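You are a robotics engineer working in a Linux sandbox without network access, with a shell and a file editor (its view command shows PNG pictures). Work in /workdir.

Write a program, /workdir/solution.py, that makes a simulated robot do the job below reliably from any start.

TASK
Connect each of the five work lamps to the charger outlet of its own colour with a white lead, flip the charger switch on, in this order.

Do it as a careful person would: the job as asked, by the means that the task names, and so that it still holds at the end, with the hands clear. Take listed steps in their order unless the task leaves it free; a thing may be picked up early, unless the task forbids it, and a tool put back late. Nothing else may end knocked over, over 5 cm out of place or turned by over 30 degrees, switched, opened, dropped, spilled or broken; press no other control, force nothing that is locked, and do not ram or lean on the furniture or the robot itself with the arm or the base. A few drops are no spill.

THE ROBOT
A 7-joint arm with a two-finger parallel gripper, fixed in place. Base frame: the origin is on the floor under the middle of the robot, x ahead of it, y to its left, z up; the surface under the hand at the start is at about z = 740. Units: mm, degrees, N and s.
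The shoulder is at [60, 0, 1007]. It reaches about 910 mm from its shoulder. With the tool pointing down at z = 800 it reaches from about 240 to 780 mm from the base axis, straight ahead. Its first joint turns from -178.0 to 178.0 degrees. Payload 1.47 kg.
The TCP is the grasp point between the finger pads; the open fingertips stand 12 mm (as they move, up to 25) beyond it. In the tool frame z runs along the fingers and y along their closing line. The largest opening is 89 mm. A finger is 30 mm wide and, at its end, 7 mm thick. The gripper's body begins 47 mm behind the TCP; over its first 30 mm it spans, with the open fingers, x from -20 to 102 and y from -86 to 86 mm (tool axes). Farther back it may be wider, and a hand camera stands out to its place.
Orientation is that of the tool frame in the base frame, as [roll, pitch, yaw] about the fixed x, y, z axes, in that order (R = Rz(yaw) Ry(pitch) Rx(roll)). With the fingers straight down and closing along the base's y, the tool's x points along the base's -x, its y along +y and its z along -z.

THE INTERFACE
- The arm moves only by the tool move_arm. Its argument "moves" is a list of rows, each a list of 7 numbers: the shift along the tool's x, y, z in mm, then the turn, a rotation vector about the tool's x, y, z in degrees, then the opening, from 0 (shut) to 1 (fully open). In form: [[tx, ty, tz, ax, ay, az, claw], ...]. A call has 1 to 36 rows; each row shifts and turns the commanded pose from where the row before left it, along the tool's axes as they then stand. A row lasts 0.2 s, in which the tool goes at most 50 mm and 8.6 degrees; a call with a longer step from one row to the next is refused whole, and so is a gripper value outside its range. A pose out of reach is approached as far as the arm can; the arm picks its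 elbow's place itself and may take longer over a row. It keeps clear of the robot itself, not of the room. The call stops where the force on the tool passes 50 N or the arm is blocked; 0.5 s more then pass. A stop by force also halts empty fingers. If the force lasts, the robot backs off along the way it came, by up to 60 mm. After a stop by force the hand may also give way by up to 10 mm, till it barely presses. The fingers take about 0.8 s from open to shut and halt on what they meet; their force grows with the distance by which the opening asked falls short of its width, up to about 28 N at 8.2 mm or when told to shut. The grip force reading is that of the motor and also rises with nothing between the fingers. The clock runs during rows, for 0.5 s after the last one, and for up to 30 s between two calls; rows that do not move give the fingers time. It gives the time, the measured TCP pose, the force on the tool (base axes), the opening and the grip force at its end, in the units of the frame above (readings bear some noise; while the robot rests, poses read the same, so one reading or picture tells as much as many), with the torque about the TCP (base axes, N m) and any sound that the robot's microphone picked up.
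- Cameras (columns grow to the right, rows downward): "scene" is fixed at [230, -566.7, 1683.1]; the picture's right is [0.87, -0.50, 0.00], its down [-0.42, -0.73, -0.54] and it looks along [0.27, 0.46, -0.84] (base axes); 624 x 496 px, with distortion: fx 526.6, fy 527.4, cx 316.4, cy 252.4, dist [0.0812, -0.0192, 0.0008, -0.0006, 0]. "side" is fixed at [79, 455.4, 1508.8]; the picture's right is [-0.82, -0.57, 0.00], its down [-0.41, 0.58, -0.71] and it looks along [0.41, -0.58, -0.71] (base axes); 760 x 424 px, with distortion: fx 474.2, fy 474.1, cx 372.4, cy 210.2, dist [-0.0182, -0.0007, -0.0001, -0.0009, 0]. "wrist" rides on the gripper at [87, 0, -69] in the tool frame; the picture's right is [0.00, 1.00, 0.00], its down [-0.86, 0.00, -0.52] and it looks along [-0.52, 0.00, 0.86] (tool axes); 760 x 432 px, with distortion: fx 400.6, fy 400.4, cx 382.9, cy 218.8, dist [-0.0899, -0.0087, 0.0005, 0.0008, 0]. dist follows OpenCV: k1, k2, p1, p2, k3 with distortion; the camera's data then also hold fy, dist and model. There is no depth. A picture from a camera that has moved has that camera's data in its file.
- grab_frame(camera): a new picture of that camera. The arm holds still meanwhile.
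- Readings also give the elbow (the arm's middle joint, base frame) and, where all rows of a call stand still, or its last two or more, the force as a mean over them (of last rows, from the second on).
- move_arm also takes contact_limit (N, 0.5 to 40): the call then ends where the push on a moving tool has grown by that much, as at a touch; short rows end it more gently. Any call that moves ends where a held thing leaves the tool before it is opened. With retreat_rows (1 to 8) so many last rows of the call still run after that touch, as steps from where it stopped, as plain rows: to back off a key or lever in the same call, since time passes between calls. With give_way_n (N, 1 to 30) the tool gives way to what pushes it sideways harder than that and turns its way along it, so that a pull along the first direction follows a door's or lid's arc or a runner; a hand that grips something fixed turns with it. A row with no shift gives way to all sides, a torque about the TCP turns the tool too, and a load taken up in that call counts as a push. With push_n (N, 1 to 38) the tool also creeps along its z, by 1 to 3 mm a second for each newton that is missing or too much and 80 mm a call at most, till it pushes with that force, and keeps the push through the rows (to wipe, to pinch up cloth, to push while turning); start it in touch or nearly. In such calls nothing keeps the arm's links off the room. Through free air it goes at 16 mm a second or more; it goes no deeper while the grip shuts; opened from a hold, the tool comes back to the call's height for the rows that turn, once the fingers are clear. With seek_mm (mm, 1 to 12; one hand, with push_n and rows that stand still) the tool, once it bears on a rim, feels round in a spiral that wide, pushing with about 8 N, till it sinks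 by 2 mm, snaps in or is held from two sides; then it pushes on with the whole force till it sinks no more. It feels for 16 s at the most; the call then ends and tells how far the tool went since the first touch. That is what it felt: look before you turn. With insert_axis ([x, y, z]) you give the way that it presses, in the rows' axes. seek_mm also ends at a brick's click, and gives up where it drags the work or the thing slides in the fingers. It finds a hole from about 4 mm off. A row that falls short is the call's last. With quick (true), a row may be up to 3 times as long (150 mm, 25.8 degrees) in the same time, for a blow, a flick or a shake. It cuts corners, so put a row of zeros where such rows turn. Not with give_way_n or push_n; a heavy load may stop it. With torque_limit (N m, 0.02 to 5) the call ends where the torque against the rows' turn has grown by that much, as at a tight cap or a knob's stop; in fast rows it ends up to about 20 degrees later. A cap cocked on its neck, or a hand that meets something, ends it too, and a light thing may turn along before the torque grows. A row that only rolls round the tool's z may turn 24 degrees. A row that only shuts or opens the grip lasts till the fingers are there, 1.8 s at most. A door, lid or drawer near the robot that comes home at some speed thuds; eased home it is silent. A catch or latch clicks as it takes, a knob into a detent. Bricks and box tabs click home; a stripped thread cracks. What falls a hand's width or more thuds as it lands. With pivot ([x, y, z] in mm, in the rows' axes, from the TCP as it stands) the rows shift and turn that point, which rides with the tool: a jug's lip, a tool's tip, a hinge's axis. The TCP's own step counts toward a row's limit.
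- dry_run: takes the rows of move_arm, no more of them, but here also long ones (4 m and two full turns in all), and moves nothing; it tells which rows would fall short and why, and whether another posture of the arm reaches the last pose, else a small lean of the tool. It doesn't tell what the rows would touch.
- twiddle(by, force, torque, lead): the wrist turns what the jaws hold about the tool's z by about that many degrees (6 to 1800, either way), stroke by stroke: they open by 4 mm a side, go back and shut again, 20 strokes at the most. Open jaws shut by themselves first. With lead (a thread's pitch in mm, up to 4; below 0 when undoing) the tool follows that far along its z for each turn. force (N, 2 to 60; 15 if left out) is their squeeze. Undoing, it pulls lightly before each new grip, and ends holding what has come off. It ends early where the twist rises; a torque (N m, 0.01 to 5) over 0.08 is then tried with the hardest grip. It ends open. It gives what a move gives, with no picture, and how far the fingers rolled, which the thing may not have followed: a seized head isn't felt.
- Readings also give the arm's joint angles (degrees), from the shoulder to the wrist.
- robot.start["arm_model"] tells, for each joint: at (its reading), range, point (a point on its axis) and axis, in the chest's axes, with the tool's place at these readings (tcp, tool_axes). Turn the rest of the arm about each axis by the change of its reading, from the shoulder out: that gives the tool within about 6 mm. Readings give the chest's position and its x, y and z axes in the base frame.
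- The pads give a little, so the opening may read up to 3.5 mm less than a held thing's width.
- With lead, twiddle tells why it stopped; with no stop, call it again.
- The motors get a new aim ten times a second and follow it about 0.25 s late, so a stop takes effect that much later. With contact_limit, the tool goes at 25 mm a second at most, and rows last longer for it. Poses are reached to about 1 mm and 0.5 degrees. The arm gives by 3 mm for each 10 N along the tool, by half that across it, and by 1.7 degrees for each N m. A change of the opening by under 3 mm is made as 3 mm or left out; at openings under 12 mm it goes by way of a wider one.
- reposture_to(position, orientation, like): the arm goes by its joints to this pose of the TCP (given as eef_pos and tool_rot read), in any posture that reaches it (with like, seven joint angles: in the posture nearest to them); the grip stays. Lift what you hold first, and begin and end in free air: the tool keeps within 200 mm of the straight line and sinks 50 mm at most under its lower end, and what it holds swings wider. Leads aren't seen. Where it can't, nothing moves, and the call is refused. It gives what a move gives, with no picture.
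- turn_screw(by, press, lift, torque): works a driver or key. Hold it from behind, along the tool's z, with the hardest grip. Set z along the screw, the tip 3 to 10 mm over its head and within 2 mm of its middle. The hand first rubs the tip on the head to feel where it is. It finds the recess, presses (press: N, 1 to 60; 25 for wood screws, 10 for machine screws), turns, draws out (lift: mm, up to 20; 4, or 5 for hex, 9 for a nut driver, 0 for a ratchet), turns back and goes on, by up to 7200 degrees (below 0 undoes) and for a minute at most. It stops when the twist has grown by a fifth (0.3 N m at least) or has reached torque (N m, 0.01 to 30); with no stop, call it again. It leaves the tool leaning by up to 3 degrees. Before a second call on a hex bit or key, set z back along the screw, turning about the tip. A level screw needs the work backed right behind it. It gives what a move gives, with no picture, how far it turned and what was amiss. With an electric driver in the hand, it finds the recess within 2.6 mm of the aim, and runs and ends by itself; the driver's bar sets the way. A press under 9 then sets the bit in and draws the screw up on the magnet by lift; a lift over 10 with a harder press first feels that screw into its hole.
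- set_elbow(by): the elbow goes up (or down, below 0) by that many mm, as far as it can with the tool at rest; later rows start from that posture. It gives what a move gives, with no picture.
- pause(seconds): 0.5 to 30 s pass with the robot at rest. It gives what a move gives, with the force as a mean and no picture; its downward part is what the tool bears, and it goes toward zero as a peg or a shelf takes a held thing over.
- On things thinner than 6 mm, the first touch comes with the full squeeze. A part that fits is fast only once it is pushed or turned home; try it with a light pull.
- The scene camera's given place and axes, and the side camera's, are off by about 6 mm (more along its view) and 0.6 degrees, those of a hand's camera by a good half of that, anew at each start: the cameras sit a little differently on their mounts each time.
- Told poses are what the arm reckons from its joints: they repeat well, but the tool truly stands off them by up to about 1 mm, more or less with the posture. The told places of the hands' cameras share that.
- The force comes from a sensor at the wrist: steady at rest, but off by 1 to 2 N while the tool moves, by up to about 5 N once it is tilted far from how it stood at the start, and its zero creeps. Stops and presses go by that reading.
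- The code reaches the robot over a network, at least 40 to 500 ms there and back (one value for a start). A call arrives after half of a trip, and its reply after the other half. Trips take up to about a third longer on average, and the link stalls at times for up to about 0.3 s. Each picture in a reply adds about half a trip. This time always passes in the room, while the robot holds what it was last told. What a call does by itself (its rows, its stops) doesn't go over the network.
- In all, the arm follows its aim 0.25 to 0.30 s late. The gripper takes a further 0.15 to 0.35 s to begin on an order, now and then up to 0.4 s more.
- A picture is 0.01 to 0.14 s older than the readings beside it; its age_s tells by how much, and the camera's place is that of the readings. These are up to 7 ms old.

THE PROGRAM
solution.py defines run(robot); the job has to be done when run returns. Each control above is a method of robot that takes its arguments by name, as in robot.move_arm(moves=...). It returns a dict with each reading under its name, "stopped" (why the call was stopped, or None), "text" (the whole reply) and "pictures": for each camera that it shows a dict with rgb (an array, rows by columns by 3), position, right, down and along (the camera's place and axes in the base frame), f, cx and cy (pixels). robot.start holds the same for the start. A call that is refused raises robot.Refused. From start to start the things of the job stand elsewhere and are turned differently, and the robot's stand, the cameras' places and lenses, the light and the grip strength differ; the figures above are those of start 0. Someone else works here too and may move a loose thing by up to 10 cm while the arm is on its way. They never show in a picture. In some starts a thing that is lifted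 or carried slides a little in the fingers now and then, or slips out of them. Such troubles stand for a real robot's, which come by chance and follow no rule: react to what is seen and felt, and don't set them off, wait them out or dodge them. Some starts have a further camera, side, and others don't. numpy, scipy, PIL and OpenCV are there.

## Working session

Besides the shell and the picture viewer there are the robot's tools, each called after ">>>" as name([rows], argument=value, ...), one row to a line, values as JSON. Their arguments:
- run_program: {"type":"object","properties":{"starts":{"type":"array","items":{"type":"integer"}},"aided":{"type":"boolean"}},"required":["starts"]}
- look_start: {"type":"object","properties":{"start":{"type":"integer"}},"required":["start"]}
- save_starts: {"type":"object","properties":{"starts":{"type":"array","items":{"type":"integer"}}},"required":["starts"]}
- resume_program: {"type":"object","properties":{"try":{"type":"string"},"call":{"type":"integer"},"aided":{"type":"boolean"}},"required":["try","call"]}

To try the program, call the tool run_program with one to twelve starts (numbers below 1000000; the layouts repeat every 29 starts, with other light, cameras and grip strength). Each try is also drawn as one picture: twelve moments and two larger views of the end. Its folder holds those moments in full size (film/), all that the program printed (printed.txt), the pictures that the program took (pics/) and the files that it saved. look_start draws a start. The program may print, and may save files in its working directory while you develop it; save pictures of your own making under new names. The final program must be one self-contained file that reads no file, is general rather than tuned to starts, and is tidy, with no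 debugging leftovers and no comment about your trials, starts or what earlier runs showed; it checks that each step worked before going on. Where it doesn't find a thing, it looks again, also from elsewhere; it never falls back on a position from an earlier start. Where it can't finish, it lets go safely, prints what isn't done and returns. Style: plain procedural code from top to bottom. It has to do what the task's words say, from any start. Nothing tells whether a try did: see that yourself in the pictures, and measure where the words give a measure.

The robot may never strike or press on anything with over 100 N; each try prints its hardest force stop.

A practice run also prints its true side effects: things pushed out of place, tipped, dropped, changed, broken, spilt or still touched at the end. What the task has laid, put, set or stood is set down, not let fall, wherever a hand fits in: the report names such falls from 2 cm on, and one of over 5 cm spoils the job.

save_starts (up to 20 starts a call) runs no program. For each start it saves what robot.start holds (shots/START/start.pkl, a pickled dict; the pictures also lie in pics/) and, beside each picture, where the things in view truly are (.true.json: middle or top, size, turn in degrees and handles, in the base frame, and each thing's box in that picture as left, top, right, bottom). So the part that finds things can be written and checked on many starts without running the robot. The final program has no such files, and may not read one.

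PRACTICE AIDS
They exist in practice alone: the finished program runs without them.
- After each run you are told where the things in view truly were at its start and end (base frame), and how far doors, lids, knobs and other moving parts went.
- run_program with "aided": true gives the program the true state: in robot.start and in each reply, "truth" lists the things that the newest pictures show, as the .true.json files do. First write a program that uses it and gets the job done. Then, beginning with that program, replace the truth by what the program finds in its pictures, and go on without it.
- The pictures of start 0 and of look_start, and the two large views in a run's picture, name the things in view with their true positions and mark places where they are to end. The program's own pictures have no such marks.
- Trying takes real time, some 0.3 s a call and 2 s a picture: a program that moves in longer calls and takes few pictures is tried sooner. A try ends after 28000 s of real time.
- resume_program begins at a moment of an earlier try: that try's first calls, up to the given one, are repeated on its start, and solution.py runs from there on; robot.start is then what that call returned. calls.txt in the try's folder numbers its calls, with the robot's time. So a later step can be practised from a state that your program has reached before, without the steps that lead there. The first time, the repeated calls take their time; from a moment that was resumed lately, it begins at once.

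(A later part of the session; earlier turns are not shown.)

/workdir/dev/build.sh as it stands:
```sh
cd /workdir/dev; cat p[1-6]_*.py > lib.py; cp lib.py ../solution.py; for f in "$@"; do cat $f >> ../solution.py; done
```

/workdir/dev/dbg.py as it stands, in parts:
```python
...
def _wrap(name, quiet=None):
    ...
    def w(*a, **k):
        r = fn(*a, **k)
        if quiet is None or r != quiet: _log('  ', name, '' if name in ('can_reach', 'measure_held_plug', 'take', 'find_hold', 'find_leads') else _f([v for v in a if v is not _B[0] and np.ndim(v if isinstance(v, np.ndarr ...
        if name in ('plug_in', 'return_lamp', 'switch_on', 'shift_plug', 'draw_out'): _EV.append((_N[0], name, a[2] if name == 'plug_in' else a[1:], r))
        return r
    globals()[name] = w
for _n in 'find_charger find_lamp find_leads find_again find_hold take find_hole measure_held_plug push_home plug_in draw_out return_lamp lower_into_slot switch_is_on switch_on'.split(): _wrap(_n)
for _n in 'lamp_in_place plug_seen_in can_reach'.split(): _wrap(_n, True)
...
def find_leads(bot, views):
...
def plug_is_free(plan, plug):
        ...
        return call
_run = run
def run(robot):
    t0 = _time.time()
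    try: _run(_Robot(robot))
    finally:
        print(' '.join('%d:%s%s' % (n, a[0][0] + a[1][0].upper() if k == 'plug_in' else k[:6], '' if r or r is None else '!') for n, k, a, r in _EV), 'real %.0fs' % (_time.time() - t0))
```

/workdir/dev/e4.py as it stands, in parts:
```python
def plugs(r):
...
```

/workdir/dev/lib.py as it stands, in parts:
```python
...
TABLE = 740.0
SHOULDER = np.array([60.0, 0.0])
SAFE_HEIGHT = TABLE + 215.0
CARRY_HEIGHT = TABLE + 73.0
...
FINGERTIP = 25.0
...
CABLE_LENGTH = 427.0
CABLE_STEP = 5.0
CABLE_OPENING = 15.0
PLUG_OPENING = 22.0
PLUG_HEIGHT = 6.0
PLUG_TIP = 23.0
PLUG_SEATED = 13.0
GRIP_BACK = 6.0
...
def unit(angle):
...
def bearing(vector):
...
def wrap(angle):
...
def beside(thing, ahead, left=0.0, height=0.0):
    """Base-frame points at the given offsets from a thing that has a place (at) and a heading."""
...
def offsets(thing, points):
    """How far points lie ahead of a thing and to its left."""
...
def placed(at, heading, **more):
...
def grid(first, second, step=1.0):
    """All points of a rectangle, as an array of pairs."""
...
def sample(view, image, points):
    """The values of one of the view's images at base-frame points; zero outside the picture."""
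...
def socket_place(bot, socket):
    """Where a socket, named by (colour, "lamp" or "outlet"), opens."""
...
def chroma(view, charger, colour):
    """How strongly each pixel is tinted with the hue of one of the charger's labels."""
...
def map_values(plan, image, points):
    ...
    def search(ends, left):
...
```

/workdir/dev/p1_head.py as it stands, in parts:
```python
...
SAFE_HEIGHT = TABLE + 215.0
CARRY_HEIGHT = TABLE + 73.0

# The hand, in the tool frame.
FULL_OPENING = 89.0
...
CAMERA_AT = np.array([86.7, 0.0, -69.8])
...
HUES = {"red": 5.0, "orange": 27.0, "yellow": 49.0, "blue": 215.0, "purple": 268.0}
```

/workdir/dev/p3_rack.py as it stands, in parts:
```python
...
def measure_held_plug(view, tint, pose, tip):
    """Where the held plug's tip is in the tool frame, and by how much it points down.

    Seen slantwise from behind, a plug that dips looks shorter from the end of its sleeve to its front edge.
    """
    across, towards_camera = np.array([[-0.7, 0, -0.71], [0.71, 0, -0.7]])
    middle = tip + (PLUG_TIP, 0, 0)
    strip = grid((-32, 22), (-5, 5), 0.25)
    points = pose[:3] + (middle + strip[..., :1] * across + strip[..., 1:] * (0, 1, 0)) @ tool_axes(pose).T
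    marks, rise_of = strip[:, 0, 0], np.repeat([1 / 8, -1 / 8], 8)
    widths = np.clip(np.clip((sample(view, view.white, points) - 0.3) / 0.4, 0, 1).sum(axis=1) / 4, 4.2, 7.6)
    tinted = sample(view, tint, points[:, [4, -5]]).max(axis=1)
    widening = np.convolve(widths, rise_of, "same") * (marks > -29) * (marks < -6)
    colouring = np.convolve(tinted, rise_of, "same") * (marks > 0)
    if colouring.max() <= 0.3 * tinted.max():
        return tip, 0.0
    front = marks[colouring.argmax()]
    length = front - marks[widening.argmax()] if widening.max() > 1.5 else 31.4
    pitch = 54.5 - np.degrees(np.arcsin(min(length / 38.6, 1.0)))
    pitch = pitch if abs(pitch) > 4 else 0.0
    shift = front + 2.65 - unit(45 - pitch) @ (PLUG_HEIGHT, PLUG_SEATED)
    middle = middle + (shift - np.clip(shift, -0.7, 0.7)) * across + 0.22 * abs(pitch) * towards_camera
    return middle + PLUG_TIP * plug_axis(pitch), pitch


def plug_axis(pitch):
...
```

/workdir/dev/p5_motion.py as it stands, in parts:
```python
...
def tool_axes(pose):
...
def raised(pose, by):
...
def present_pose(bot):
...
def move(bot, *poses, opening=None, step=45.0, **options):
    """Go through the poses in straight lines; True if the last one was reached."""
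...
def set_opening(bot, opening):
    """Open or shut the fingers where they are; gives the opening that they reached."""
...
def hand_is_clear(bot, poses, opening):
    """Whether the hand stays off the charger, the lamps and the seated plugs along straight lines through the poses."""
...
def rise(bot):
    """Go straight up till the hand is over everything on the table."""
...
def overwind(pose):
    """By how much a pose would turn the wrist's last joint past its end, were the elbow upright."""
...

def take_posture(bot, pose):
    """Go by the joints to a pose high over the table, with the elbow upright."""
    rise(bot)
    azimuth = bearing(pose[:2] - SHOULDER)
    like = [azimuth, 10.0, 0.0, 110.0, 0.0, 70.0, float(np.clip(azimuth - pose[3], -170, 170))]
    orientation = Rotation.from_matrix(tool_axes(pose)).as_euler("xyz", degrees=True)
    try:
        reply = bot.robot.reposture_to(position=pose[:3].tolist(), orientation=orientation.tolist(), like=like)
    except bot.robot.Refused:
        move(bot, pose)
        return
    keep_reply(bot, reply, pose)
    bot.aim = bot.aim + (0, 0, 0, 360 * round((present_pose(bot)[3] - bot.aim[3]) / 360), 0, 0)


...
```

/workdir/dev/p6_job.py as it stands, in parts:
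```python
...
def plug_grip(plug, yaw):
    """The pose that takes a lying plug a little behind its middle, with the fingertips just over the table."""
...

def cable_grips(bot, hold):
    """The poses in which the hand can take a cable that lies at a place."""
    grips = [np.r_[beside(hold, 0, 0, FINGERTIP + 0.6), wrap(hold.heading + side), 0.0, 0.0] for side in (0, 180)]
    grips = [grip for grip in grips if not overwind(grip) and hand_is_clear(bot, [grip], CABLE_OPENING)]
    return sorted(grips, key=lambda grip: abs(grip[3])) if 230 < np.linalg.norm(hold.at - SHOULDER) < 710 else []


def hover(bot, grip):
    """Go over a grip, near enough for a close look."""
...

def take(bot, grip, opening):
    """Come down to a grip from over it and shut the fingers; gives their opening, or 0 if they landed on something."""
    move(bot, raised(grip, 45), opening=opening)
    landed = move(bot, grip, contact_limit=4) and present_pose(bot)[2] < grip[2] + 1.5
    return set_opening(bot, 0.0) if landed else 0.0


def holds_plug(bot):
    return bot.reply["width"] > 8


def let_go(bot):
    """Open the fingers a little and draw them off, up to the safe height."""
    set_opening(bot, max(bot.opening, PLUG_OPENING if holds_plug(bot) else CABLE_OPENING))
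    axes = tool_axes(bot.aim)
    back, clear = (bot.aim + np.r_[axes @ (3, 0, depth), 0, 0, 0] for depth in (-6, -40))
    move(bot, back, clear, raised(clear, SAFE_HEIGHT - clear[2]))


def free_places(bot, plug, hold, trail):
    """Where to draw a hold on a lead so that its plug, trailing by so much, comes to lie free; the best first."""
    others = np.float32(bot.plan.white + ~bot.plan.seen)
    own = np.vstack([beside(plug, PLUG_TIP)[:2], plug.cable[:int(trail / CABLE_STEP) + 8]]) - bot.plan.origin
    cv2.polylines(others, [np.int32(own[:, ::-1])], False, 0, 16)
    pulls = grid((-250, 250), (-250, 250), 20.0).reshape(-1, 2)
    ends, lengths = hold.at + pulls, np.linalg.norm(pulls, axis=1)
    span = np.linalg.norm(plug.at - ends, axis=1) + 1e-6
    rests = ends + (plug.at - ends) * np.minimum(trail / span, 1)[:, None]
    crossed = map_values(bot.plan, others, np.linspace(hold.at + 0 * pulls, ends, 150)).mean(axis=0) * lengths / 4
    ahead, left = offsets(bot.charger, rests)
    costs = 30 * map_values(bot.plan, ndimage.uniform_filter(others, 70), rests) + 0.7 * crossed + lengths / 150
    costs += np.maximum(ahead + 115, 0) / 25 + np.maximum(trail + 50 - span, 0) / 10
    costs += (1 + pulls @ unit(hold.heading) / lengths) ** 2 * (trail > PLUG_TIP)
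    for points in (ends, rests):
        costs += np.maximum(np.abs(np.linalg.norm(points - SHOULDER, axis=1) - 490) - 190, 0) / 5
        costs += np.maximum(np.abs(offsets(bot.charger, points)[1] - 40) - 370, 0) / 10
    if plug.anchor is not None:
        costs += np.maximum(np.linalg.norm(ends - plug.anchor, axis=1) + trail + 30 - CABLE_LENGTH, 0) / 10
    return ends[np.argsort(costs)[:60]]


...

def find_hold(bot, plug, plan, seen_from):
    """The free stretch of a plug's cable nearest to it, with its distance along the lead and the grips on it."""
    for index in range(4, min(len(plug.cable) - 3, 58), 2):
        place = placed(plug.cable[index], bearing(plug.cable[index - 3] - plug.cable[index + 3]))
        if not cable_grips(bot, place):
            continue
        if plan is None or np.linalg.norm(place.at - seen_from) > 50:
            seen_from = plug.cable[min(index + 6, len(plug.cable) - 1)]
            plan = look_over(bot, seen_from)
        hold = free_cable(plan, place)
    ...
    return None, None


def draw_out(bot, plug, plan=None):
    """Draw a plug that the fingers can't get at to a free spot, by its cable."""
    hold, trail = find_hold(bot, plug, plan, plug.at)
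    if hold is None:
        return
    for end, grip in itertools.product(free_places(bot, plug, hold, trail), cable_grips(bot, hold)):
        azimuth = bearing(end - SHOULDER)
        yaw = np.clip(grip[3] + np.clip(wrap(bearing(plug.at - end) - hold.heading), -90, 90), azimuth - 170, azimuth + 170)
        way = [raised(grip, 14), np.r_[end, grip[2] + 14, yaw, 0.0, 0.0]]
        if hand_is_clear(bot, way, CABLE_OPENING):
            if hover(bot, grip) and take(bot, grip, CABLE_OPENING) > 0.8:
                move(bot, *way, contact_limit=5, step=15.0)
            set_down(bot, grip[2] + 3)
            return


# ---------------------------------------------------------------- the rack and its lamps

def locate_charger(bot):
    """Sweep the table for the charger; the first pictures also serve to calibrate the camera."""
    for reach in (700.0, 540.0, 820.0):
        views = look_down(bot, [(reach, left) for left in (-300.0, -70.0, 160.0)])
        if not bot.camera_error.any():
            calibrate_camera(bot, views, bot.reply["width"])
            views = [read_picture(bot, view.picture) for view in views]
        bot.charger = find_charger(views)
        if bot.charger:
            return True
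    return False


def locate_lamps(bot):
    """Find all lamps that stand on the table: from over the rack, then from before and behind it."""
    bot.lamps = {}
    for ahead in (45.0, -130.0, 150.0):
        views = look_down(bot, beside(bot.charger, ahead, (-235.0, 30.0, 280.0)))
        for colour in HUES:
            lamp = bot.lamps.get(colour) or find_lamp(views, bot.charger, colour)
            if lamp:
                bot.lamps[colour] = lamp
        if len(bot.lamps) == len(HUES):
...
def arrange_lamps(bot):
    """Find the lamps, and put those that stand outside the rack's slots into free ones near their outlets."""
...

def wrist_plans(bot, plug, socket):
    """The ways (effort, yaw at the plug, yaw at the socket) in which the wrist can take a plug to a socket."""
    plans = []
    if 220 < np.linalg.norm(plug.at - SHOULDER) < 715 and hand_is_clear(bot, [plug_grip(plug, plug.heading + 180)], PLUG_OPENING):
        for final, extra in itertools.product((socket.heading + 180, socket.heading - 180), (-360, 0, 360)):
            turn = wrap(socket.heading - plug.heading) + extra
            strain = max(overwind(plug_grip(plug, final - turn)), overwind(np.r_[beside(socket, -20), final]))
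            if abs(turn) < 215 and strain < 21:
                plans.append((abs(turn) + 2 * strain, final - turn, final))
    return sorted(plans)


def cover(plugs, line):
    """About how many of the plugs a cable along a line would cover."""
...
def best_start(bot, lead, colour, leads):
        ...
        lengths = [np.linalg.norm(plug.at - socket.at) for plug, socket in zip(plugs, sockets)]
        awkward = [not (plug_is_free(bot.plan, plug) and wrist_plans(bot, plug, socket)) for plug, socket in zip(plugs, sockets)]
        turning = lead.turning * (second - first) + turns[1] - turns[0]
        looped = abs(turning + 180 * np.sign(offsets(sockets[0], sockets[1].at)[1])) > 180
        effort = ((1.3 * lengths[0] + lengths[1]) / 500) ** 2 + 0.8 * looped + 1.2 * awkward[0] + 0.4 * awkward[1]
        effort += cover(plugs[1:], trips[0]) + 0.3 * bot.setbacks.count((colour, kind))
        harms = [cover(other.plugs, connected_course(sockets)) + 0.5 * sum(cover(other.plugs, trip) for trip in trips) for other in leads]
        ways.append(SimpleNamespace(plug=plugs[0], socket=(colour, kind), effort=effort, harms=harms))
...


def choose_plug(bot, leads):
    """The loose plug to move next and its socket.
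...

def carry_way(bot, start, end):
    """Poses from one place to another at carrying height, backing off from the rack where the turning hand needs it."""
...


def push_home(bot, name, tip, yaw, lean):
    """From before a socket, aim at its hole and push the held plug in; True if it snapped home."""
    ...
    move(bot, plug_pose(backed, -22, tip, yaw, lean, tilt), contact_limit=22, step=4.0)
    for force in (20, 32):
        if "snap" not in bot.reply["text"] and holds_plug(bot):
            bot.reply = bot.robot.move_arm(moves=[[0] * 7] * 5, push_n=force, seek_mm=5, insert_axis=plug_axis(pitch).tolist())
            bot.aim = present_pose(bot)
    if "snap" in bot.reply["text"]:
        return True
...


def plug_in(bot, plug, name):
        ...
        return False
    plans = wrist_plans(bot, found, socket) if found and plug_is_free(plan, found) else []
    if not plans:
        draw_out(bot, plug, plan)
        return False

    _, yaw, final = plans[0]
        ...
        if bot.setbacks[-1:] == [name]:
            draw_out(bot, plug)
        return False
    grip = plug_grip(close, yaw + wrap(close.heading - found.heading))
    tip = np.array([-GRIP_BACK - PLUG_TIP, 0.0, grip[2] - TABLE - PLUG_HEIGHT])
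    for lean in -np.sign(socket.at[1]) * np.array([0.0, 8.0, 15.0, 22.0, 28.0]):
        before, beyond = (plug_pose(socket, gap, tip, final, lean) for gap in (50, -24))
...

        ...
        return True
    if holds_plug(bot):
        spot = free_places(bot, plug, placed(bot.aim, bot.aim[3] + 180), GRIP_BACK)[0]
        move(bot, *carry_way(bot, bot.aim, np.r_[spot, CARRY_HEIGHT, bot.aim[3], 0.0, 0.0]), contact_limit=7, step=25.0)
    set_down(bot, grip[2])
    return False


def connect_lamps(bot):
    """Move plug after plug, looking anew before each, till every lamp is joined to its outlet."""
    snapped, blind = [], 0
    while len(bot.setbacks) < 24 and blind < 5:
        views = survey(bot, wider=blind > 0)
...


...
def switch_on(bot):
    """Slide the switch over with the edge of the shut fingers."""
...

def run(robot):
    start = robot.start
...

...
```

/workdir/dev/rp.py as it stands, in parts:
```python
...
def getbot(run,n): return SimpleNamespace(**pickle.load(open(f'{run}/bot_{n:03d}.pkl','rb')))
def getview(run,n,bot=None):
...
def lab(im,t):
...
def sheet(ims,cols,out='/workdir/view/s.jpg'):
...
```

```bash
cd /workdir/dev; mkdir -p old2; cp p[1-6]_*.py old2/; python - <<'E'
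import re
def sub(f, a, b):
    s = open(f).read(); assert s.count(a) == 1, (f, a, s.count(a)); open(f, 'w').write(s.replace(a, b))

# ---- held plug
sub('p3_rack.py', '''    strip = grid((-32, 22), (-5, 5), 0.25)
    points = pose[:3] + (middle + strip[..., :1] * across + strip[..., 1:] * (0, 1, 0)) @ tool_axes(pose).T
    marks, rise_of = strip[:, 0, 0], np.repeat([1 / 8, -1 / 8], 8)
    widths = np.clip(np.clip((sample(view, view.white, points) - 0.3) / 0.4, 0, 1).sum(axis=1) / 4, 4.2, 7.6)
    tinted = sample(view, tint, points[:, [4, -5]]).max(axis=1)
    widening = np.convolve(widths, rise_of, "same") * (marks > -29) * (marks < -6)
    colouring = np.convolve(tinted, rise_of, "same") * (marks > 0)
    if colouring.max() <= 0.3 * tinted.max():
        return tip, 0.0
    front = marks[colouring.argmax()]
    length = front - marks[widening.argmax()] if widening.max() > 1.5 else 31.4
    pitch = 54.5 - np.degrees(np.arcsin(min(length / 38.6, 1.0)))
    pitch = pitch if abs(pitch) > 4 else 0.0
    shift = front + 2.65 - unit(45 - pitch) @ (PLUG_HEIGHT, PLUG_SEATED)
    middle = middle + (shift - np.clip(shift, -0.7, 0.7)) * across + 0.22 * abs(pitch) * towards_camera
''', '''    strip = grid((-32, 22), (-5, 5), 0.25)
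    points = pose[:3] + (middle + strip[..., :1] * across + strip[..., 1:] * (0, 1, 0)) @ tool_axes(pose).T
    marks, rise_of = strip[:, 0, 0], np.repeat([1 / 8, -1 / 8], 8)
    tinted = sample(view, tint, points[:, [4, -5]]).max(axis=1)
    colouring = np.convolve(tinted, rise_of, "same") * (marks > 0)
    if colouring.max() <= 0.3 * tinted.max():
        return tip, 0.0
    front = marks[colouring.argmax()]

    widths = np.clip(np.clip((sample(view, view.white, points) - 0.3) / 0.4, 0, 1).sum(axis=1) / 4, 4.2, 7.6)
    widening = np.convolve(widths, rise_of, "same") * (marks > front - 34) * (marks < -6)
    length = front - marks[widening.argmax()]
    pitch = 54.5 - np.degrees(np.arcsin(length / 38.6))
    pitch = pitch if widening.max() > 1.5 and pitch > 4 else 0.0
    shift = front + 2.65 - unit(45 - pitch) @ (PLUG_HEIGHT, PLUG_SEATED)
    middle = middle + (shift - np.clip(shift, -0.7, 0.7)) * across + 0.22 * pitch * towards_camera
''')

# ---- posture
sub('p5_motion.py', '''def take_posture(bot, pose):
    """Go by the joints to a pose high over the table, with the elbow upright."""
    rise(bot)
    azimuth = bearing(pose[:2] - SHOULDER)
    like = [azimuth, 10.0, 0.0, 110.0, 0.0, 70.0, float(np.clip(azimuth - pose[3], -170, 170))]
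''', '''def wrist_can(pose):
    """Whether swinging the elbow makes up for a pose's overwind; the farther out, the less it can."""
    return overwind(pose) <= min((830 - np.linalg.norm(pose[:2] - SHOULDER)) / 8, 42)


def take_posture(bot, pose):
    """Go by the joints to a pose high over the table, as far as the wrist turns with the elbow upright."""
    rise(bot)
    azimuth = bearing(pose[:2] - SHOULDER)
    pose = np.r_[pose[:3], np.clip(pose[3], azimuth - 170, azimuth + 170), pose[4:]]
    like = [azimuth, 10.0, 0.0, 110.0, 0.0, 70.0, azimuth - pose[3]]
''')

s = open('p6_job.py').read()
a = s.index('def take(bot, grip, opening):'); b = s.index('def find_hold(')
s = s[:a] + '''def take(bot, grip, opening):
    """Come down to a grip from over it and shut the fingers; gives their opening, or 0 if they landed on something."""
    for height in (45, 16):
        move(bot, raised(grip, height), opening=opening)
        move(bot, grip, contact_limit=4)
        if present_pose(bot)[2] < grip[2] + 1.5:
            return set_opening(bot, 0.0)
    return 0.0


def holds_plug(bot):
    return bot.opening == 0 and bot.reply["width"] > 8


def let_go(bot, opening=PLUG_OPENING, **options):
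    """Open the fingers a little and draw them off, up to the safe height; True if nothing held them back."""
    set_opening(bot, opening)
    axes = tool_axes(bot.aim)
    back, clear = (bot.aim + np.r_[axes @ (3, 0, depth), 0, 0, 0] for depth in (-6, -40))
    return move(bot, back, clear, raised(clear, SAFE_HEIGHT - clear[2]), **options)


def set_down(bot, height):
    """Lower what the hand holds where it is and let go; if a cable clings to the fingers, slacken it and open wider."""
    if bot.opening == 0 and bot.reply["width"] > 0.8:
        move(bot, np.r_[bot.aim[:2], height, bot.aim[3:]], contact_limit=4)
    for opening in (PLUG_OPENING, 40.0, 60.0):
        if let_go(bot, opening, contact_limit=6):
            return
        move(bot, np.r_[bot.aim[:2] + 25 * unit(bearing(bot.reply["force"])), CARRY_HEIGHT, bot.aim[3:]], contact_limit=6)


def clutter(bot, plug, length):
    """The table's map without a plug and the first length of its cable; what wasn't seen counts as taken."""
    others = np.float32(bot.plan.white + ~bot.plan.seen)
    own = np.vstack([beside(plug, PLUG_TIP)[:2], plug.cable[:int(length / CABLE_STEP)]]) - bot.plan.origin
    return cv2.polylines(others, [np.int32(own[:, ::-1])], False, 0, 16)


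def remoteness(bot, plug, points, trail=0.0):
    """How badly points lie for the arm, and for a lead that is held so far from its plug and may be fast at its other end."""
    ahead, left = offsets(bot.charger, points)
    costs = np.maximum(np.abs(np.linalg.norm(points - SHOULDER, axis=1) - 490) - 190, 0) / 5
    costs += np.maximum(ahead + 115, 0) / 25 + np.maximum(np.abs(left - 40) - 370, 0) / 10
    if plug.anchor is not None:
        costs += np.maximum(np.linalg.norm(points - plug.anchor, axis=1) + trail + 50 - CABLE_LENGTH, 0) / 10
    return costs


def free_places(bot, plug, hold, trail):
    """Where to draw a hold on a lead so that its plug, trailing by so much, comes to lie free; the best first.

    Near the rack cables hang from the sockets, so that the fingers can't pass over them there.
    """
    others = clutter(bot, plug, trail + 40)
    pulls = grid((-250, 250), (-250, 250), 20.0).reshape(-1, 2)
    ends, lengths = hold.at + pulls, np.linalg.norm(pulls, axis=1)
    span = np.linalg.norm(plug.at - ends, axis=1) + 1e-6
    rests = ends + (plug.at - ends) * np.minimum(trail / span, 1)[:, None]
    ways = np.linspace(hold.at + 0 * pulls, ends, 150)
    hanging = map_values(bot.plan, ndimage.maximum_filter(others, 25), ways) * (offsets(bot.charger, ways)[0] > -125)
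    costs = (0.18 * map_values(bot.plan, others, ways) + 0.12 * hanging + 1 / 150).mean(axis=0) * lengths
    costs += 30 * map_values(bot.plan, ndimage.uniform_filter(others, 70), rests) + np.maximum(trail + 90 - span, 0) / 10
    costs += (1 + pulls @ unit(hold.heading) / lengths) ** 2
    costs += remoteness(bot, plug, ends, trail) + remoteness(bot, plug, rests)
    return ends[np.argsort(costs)[:60]]


''' + s[b:]

a = s.index('def draw_out('); b = s.index('# ---------------------------------------------------------------- the rack and its lamps')
s = s[:a] + '''def draw_out(bot, plug, plan=None):
    """Draw a plug that the fingers can't get at to a free spot, by its cable."""
    hold, trail = find_hold(bot, plug, plan, plug.at)
    if hold is None:
        return
    for end, grip in itertools.product(free_places(bot, plug, hold, trail), cable_grips(bot, hold)):
        azimuth = bearing(end - SHOULDER)
        yaw = np.clip(grip[3] + np.clip(wrap(bearing(plug.at - end) - hold.heading), -60, 60), azimuth - 170, azimuth + 170)
        way = [raised(grip, 14), np.r_[end, grip[2] + 14, yaw, 0.0, 0.0]]
        if hand_is_clear(bot, way, CABLE_OPENING):
            if hover(bot, grip) and take(bot, grip, CABLE_OPENING) > 0.8 and not move(bot, *way, contact_limit=4, step=15.0):
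                back = way[0] - bot.aim
                move(bot, bot.aim + back * 35 / max(np.linalg.norm(back[:3]), 35))
            set_down(bot, grip[2] + 3)
            return


def carry_way(bot, start, end):
    """Poses from one place to another at carrying height, backing off from the rack where the turning hand needs it."""
    start, end = (np.r_[pose[:2], CARRY_HEIGHT, pose[3:]] for pose in (start, end))
    for room in (0.0, 70.0, 100.0, 130.0):
        way = [start]
        for pose in (start, end):
            excess = max(offsets(bot.charger, pose)[0] + room, 0.0)
            way.append(pose - np.r_[excess * unit(bot.charger.heading), 0, 0, 0, 0])
        if hand_is_clear(bot, way + [end], 12.0):
            break
    return way + [end]


def lay_down(bot, plug, yaw):
    """Carry the held plug to a free spot and let go; it gets there from behind, so as to stay pointing at the rack."""
    if holds_plug(bot):
        spots = beside(bot.charger, *grid((-240, -120), (-300, 380), 20.0).reshape(-1, 2).T)[:, :2]
        behind = spots - 90 * unit(bot.charger.heading)
        costs = 30 * map_values(bot.plan, ndimage.uniform_filter(clutter(bot, plug, 120), 70), spots)
        best = np.argmin(costs + remoteness(bot, plug, behind) + np.linalg.norm(spots - bot.aim[:2], axis=1) / 150)
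        first, last = (np.r_[places[best], CARRY_HEIGHT, yaw, 0.0, 0.0] for places in (behind, spots))
        move(bot, *carry_way(bot, bot.aim, first), last, contact_limit=7, step=25.0)
    set_down(bot, TABLE + FINGERTIP + 1.5)


def turn_plug(bot, plug, found):
    """Lay a plug anew for the wrist, taking it with the camera on its tip's side; False if there's no room for that."""
    azimuth = bearing(found.at - SHOULDER)
    grip = plug_grip(found, azimuth + wrap(found.heading - azimuth))
    if not within_reach(grip) or not hand_is_clear(bot, [grip], PLUG_OPENING):
        return False
    if hover(bot, grip):
        take(bot, grip, PLUG_OPENING)
    lay_down(bot, plug, bot.charger.heading)
    return True


''' + s[b:]
a = s.rindex('def carry_way('); b = s.index('def push_home(')
s = s[:a] + s[b:]
open('p6_job.py', 'w').write(s)

sub('p6_job.py', '''def cable_grips(bot, hold):''', '''def within_reach(grip):
    return 230 < np.linalg.norm(grip[:2] - SHOULDER) < 712 and wrist_can(grip)


def cable_grips(bot, hold):''')
sub('p6_job.py', '''    grips = [grip for grip in grips if not overwind(grip) and hand_is_clear(bot, [grip], CABLE_OPENING)]
    return sorted(grips, key=lambda grip: abs(grip[3])) if 230 < np.linalg.norm(hold.at - SHOULDER) < 710 else []
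''', '''    grips = [grip for grip in grips if within_reach(grip) and hand_is_clear(bot, [grip], PLUG_OPENING)]
    return sorted(grips, key=lambda grip: abs(grip[3]))
''')
sub('p6_job.py', '''    if 220 < np.linalg.norm(plug.at - SHOULDER) < 715 and hand_is_clear(bot, [plug_grip(plug, plug.heading + 180)], PLUG_OPENING):
        for final, extra in itertools.product((socket.heading + 180, socket.heading - 180), (-360, 0, 360)):
            turn = wrap(socket.heading - plug.heading) + extra
            strain = max(overwind(plug_grip(plug, final - turn)), overwind(np.r_[beside(socket, -20), final]))
            if abs(turn) < 215 and strain < 21:
                plans.append((abs(turn) + 2 * strain, final - turn, final))
    return sorted(plans)
''', '''    if hand_is_clear(bot, [plug_grip(plug, plug.heading + 180)], PLUG_OPENING):
        for end, extra in itertools.product(socket_poses(socket), (-360, 0, 360)):
            turn = wrap(socket.heading - plug.heading) + extra
            grip = plug_grip(plug, end[3] - turn)
            if abs(turn) < 215 and within_reach(grip):
                plans.append((abs(turn) + overwind(grip) + 2 * overwind(end), grip[3], end[3]))
    return sorted(plans)
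''')
sub('p6_job.py', '''def wrist_plans(bot, plug, socket):''', '''def socket_poses(socket):
    """The hand's rough poses at a socket: with the wrist wound either way round, as far as it can be there."""
    poses = [np.r_[beside(socket, -20), socket.heading + side] for side in (180, -180)]
    return [pose for pose in poses if overwind(pose) < 21 and (wrist_can(pose) or not overwind(pose))]


def wrist_plans(bot, plug, socket):''')
sub('p6_job.py', '''        awkward = [not (plug_is_free(bot.plan, plug) and wrist_plans(bot, plug, socket)) for plug, socket in zip(plugs, sockets)]
''', '''        covered = [not plug_is_free(bot.plan, plug) for plug in plugs]
        awkward = [not wrist_plans(bot, plug, socket) for plug, socket in zip(plugs, sockets)]
''')
sub('p6_job.py', '''        effort = ((1.3 * lengths[0] + lengths[1]) / 500) ** 2 + 0.8 * looped + 1.2 * awkward[0] + 0.4 * awkward[1]
        effort += cover(plugs[1:], trips[0]) + 0.3 * bot.setbacks.count((colour, kind))
''', '''        effort = ((1.3 * lengths[0] + lengths[1]) / 500) ** 2 + 0.8 * looped + 0.3 * bot.setbacks.count((colour, kind))
        effort += 1.2 * (covered[0] or awkward[0]) + 0.4 * covered[1] + 0.8 * awkward[1] + cover(plugs[1:], trips[0])
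        effort += 0.5 * (len(socket_poses(sockets[1])) < 2)
''')
sub('p6_job.py', '''    else:
        return False
    tip, pitch = measure_held_plug(view, tint, present_pose(bot), tip)
    tilt = -np.clip(pitch, -6, 30)
''', '''    tries = bot.setbacks.count(name)
    if not hole and not tries:
        return False
    hole = hole or socket
    tip, pitch = (tip, 0.0) if tries % 3 == 2 else measure_held_plug(view, tint, present_pose(bot), tip)
    tilt = -min(pitch, 30)
''')
sub('p6_job.py', '''    for force in (20, 32):
        if "snap" not in bot.reply["text"] and holds_plug(bot):
            bot.reply = bot.robot.move_arm(moves=[[0] * 7] * 5, push_n=force, seek_mm=5, insert_axis=plug_axis(pitch).tolist())
            bot.aim = present_pose(bot)
''', '''    if "snap" not in bot.reply["text"] and holds_plug(bot):
        bot.reply = bot.robot.move_arm(moves=[[0] * 7] * 5, push_n=30, seek_mm=5, insert_axis=plug_axis(pitch).tolist())
        bot.aim = present_pose(bot)
''')
sub('p6_job.py', '''    plans = wrist_plans(bot, found, socket) if found and plug_is_free(plan, found) else []
    if not plans:
        draw_out(bot, plug, plan)
        return False
''', '''    free = found and plug_is_free(plan, found)
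    plans = wrist_plans(bot, found, socket) if free else []
    if not plans:
        if not (free and turn_plug(bot, plug, found)):
            draw_out(bot, plug, plan)
        return False
''')
sub('p6_job.py', '''    else:
        draw_out(bot, plug)
        return False

    width''', '''    else:
        if not turn_plug(bot, plug, close):
            draw_out(bot, plug)
        return False

    width''')
sub('p6_job.py', '''    if holds_plug(bot):
        spot = free_places(bot, plug, placed(bot.aim, bot.aim[3] + 180), GRIP_BACK)[0]
        move(bot, *carry_way(bot, bot.aim, np.r_[spot, CARRY_HEIGHT, bot.aim[3], 0.0, 0.0]), contact_limit=7, step=25.0)
    set_down(bot, grip[2])
    return False
''', '''    lay_down(bot, plug, final)
    return False
''')
sub('dbg.py', "'plug_in', 'return_lamp', 'switch_on', 'shift_plug', 'draw_out'", "'plug_in', 'return_lamp', 'switch_on', 'turn_plug', 'draw_out'")
sub('dbg.py', "push_home plug_in draw_out", "push_home plug_in draw_out turn_plug")
E
bash build.sh dbg.py; python -c "import lib"; cat o11.py | head -40
```

```text
from o10 import *
def measure(view,tint,pose,middle):
    across=np.array([-.7,0,-.71])
    g=grid((-30,20),(-5,5),.25)
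    pts=pose[:3]+(middle+g[...,:1]*across+g[...,1:]*np.array([0,1,0]))@tool_axes(pose).T
    marks=g[:,0,0]
    widths=np.clip(np.clip((sample(view,view.white,pts)-.3)/.4,0,1).sum(axis=1)/4,0,7.6)
    st=np.convolve(widths,np.r_[np.ones(8),-np.ones(8)]/8,'same'); st[:8]=0; st[marks>-6]=0
    tinted=sample(view,tint,pts[:,[4,-5]]).max(axis=1)
    e=np.convolve(tinted,np.r_[np.ones(8),-np.ones(8)]/8,'same')
    return marks[st.argmax()],st.max(),marks[e.argmax()],e.max()/tinted.max(),widths[st.argmax()-6]
R=[]
for r,n,pose,col,ih,ok in cases():
    b=getbot(r,n);v=getview(r,n,b)
    m=measure(v,chroma(v,b.charger,col),pose,ih);R.append(m)
    print(r[-7:],n,col[:3],ih[[0,2]],np.array(m),'len %.2f'%(m[2]-m[0]),'' if ok else 'FAIL')
print(np.median(R,axis=0))
```

```bash
cd /workdir/dev; sed -i 's/overwind(pose) < 21 and (wrist_can(pose) or not overwind(pose))\]/overwind(pose) < 21 and wrist_can(pose)]/' p6_job.py; bash build.sh dbg.py; sed -n 1,30p o10.py; cat > o13.py <<'E'
from rp import *
import sys
def cases(runs):
    for r in runs:
        L=open(r+'/log.txt').read().split('\n');pose=None;pend=None
        for l in L:
            m=re.match(r'(\d+) move .*? t\d+ \[([^\]]*)\]',l)
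            if m: pose=np.array(m.group(2).split(),float)
            if ' find_hole ' in l and 'None' not in l: pend=(int(l.split()[0]),pose)
            m=re.search(r'push_home \[\[(\w+) (\w+)\] \[([^\]]*)\].*-> (\w+)',l)
            if m and pend: yield r,pend[0],pend[1],m.group(1),np.array(m.group(3).split(),float),m.group(4)=='True'; pend=None
if __name__=='__main__':
  n=0
  for r,c,pose,col,tip,ok in cases(sorted(glob.glob('/workdir/runs/%s_start*'%sys.argv[1]))):
    b=getbot(r,c);v=getview(r,c,b)
    t,p=measure_held_plug(v,chroma(v,b.charger,col),pose,tip);n+=1
    if p or np.abs(t-tip).max()>.3 or not ok: print(r[-7:],c,col,tip,t,round(p,1),ok)
  print(n)
E
python o13.py 014
```

```text
from rp import *
def cases():
    for r in sorted(glob.glob('/workdir/runs/013_*')):
        L=open(r+'/log.txt').read().split('\n')
        for i,l in enumerate(L):
            if ' find_hole ' in l and 'None' not in l:
                n=int(l.split()[0])
                m=[x for x in L[:i] if x.startswith('%d move'%(n-1))][0]
                pose=np.array(re.search(r't\d+ \[([^\]]*)\]',m).group(1).split(),float)
                ph=next(x for x in L[i:] if ' push_home ' in x)
                col=re.search(r'\[\[(\w+)',ph).group(1)
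                ih=np.array(re.search(r'\] \[([^\]]*)\]',ph).group(1).split(),float)
                yield r,n,pose,col,ih,ph.endswith('True')
if __name__=='__main__':
    rows=[];ims=[]
    for r,n,pose,col,ih,ok in cases():
        b=getbot(r,n);v=getview(r,n,b)
        g=grid((-34,16),(-9,9),.25)   # across the line of sight, lateral
        pts=ih+g[...,:1]*np.array([-.7,0,-.71])+g[...,1:]*np.array([0,1,0])
        P=pose[:3]+pts@tool_axes(pose).T
        w=sample(v,v.white*~v.coloured,P); t=sample(v,chroma(v,b.charger,col),P)
        im=np.hstack([w,np.clip(t/ t.max(),0,1)])
        ims.append(lab(cv2.cvtColor(np.uint8(im*255),cv2.COLOR_GRAY2BGR),r.split('start')[1]+' %d'%n+('' if ok else '!')))
    sheet(ims,11)
start13 127 purple [-28.6  -0.   20.2] [-28.6   0.   20.2] 0.0 False
start13 161 purple [-28.9  -0.   20.5] [-29.26   0.    20.13] 0.0 False
start13 195 purple [-29.    0.   20.5] [-29.    0.   20.5] 0.0 False
start13 229 purple [-29.1  -0.   20.4] [-29.46   0.    20.03] 0.0 False
start13 263 purple [-29.1  -0.   20.4] [-29.1   0.   20.4] 0.0 False
start13 297 purple [-28.9  -0.   20.6] [-29.09   0.    20.41] 0.0 False
start13 331 purple [-28.8   0.   20.5] [-28.8   0.   20.5] 0.0 False
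start13 365 purple [-28.8   0.   20.6] [-29.34   0.    20.06] 0.0 False
start13 399 purple [-28.7   0.   20.6] [-28.71   0.    20.59] 0.0 False
start13 433 purple [-29.5  -0.   20.9] [-29.51   0.    20.89] 0.0 False
start13 467 purple [-28.7   0.   20.6] [-28.71   0.    20.59] 0.0 False
start13 501 purple [-28.7   0.   20.3] [-29.06   0.    19.93] 0.0 False
start13 535 purple [-28.9   0.   20.5] [-28.9   0.   20.5] 0.0 False
start13 636 purple [-29.4  -0.   20.1] [-29.41   0.    20.09] 0.0 False
start13 670 purple [-29.   -0.   20.4] [-29.    0.   20.4] 0.0 False
start13 704 purple [-29.   -0.   20.4] [-29.01   0.    20.39] 0.0 False
start13 738 purple [-29.1   0.   20.9] [-29.1   0.   20.9] 0.0 False
start13 772 purple [-29.1   0.   20.6] [-29.1   0.   20.6] 0.0 False
start13 806 purple [-28.9  -0.   20.5] [-28.9   0.   20.5] 0.0 False
start13 840 purple [-29.1   0.   20.6] [-29.11   0.    20.59] 0.0 False
start13 874 purple [-28.8   0.   20.6] [-28.81   0.    20.59] 0.0 False
start13 908 purple [-28.9   0.   20.4] [-28.91   0.    20.39] 0.0 False
start21 65 red [-29.1  -0.   20.9] [-29.11   0.    20.89] 0.0 False
start26 164 blue [-29.    0.   20.5] [-29.36   0.    20.13] 0.0 True
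96
```

```bash
cd /workdir/dev; python - <<'E'
def sub(f, a, b):
    s = open(f).read(); assert s.count(a) == 1, (f, a, s.count(a)); open(f, 'w').write(s.replace(a, b))
sub('p1_head.py', 'CARRY_HEIGHT = TABLE + 73.0\n', 'CARRY_HEIGHT = TABLE + 73.0\nMOST_SETBACKS = 24\n')
sub('p6_job.py', 'len(bot.setbacks) < 24', 'len(bot.setbacks) < MOST_SETBACKS')
s = open('p6_job.py').read()
a = s.index('def run(robot):')
s = s[:a] + '''# ---------------------------------------------------------------- the job

def do_job(bot):
    """Connect the lamps, then switch on; gives what is left undone, or None."""
    if not locate_charger(bot):
        return "the charger wasn't found."
    arrange_lamps(bot)
    connect_lamps(bot)
    missing = [colour for colour in HUES if not {(colour, "lamp"), (colour, "outlet")} <= set(bot.plugged)]
    if missing:
        return "these lamps aren't connected, so the charger stays off: " + ", ".join(missing)
    if not switch_on(bot):
        return "all lamps are connected, but the charger isn't switched on."
    return None


def run(robot):
    start = robot.start
    axes = Rotation.from_euler("xyz", start["tool_rot"], degrees=True).as_matrix()
    bot = SimpleNamespace(
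        robot=robot, reply=start, opening=FULL_OPENING, camera_error=np.zeros(6),
        camera_offset=start["pictures"]["wrist"]["position"] - np.array(start["eef_pos"]) - axes @ CAMERA_AT,
        charger=None, lamps={}, leads=[], plugs=[], plan=None, plugged=[], setbacks=[])
    bot.aim = present_pose(bot)
    try:
        undone = do_job(bot)
    except robot.Refused as refusal:
        undone = f"the robot refused a call ({refusal})"
        if bot.opening == 0:
            move(bot, np.r_[bot.aim[:2], TABLE + FINGERTIP + 3, bot.aim[3:]], contact_limit=4)
            let_go(bot, min(bot.reply["width"] + 10, FULL_OPENING))
    rise(bot)
    print("Not done: " + undone if undone else "Done: all five lamps are connected and the charger is on.")
'''
open('p6_job.py', 'w').write(s)
sub('dbg.py', "_run = run\n", "MOST_SETBACKS = 12\n_run = run\n")
sub('dbg.py', "'real %.0fs' % (_time.time() - t0))", "'real %.0fs' % (_time.time() - t0), ' '.join('%s%.0f/%.0f' % (c[0], socket_place(_B[0], (c, 'outlet')).at[1], l.at[1]) for c, l in _B[0].lamps.items()))")
E
cat > x4.py <<'E'

_wp = wrist_plans; _pi = plug_in; _forced = [0]
def plug_in(bot, plug, name):
    global wrist_plans
    if plug.anchor is not None and not _forced[0] and abs(plug.heading) > 50:
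        _forced[0] = 1; wrist_plans = lambda *a: []
    try: return _pi(bot, plug, name)
    finally: wrist_plans = _wp
E
bash build.sh dbg.py x4.py; python - <<'E'
from o10 import *
for r,n,pose,col,ih,ok in cases():
    b=getbot(r,n);v=getview(r,n,b)
    t,p=measure_held_plug(v,chroma(v,b.charger,col),pose,ih-(23,0,0))
    if p or not ok: print(r[-7:],n,t,p,ok)
E
cat > t.py <<'E'
from rp import *
run='/workdir/runs/014_start21'
ims=[]
for last,hc in ((213,None),(313,None),(498,None),(700,None)):
    b=getbot(run,last); views=[getview(run,n,b) for n in range(last-10,last+1,2)]
    b.plugged=getbot(run,last+2).plugged
    leads=find_leads(b,views); plug,sock=choose_plug(b,leads)
    h={213:(681.2,121.7,-78.6,53),313:(564.8,159.3,13.7,43),498:(552.7,88.7,26.1,43),700:(583.1,201.8,-32.3,183)}[last]
    ends=free_places(b,plug,placed(h[:2],h[2]),h[3]);print(last,plug.at,sock,wrist_plans(b,plug,socket_place(b,sock)),ends[:3])
    im=cv2.cvtColor(np.uint8(b.plan.white*255),cv2.COLOR_GRAY2BGR)
    px=lambda q:tuple(int(v) for v in (np.array(q[:2])-b.plan.origin)[::-1])
    cv2.arrowedLine(im,px(h),px(ends[0]),(0,0,255),2,tipLength=.1)
    ims.append(lab(im[::-1,::-1][50:480,230:900],last))
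sheet(ims,2)
E
python t.py
```

```text
start11 332 [-26.31   0.    23.97] 16.055105490768014 False
_start4 116 [-28.    0.   22.3] 0.0 False
213 [681.22  71.74] ('yellow', 'lamp') [] [[591.2 311.7]
 [591.2 291.7]
 [611.2 291.7]]
313 [599.42 182.24] ('red', 'lamp') [(np.float64(67.49809590092966), np.float64(220.50000000000003), np.float64(180.0611587042928)), (np.float64(79.88839596439584), np.float64(-139.49999999999997), np.float64(-179.9388412957072))] [[534.8  49.3]
 [554.8  49.3]
 [574.8  49.3]]
498 [592.32 108.44] ('yellow', 'lamp') [(np.float64(44.57882489689729), np.float64(205.50000000000003), np.float64(180.0611587042928))] [[422.7  -1.3]
 [422.7  18.7]
 [422.7  38.7]]
700 [546.92  42.14] ('blue', 'lamp') [(126.06115870429278, np.float64(54.00000000000003), np.float64(180.0611587042928))] [[613.1 251.8]
 [613.1 271.8]
 [593.1 251.8]]
```

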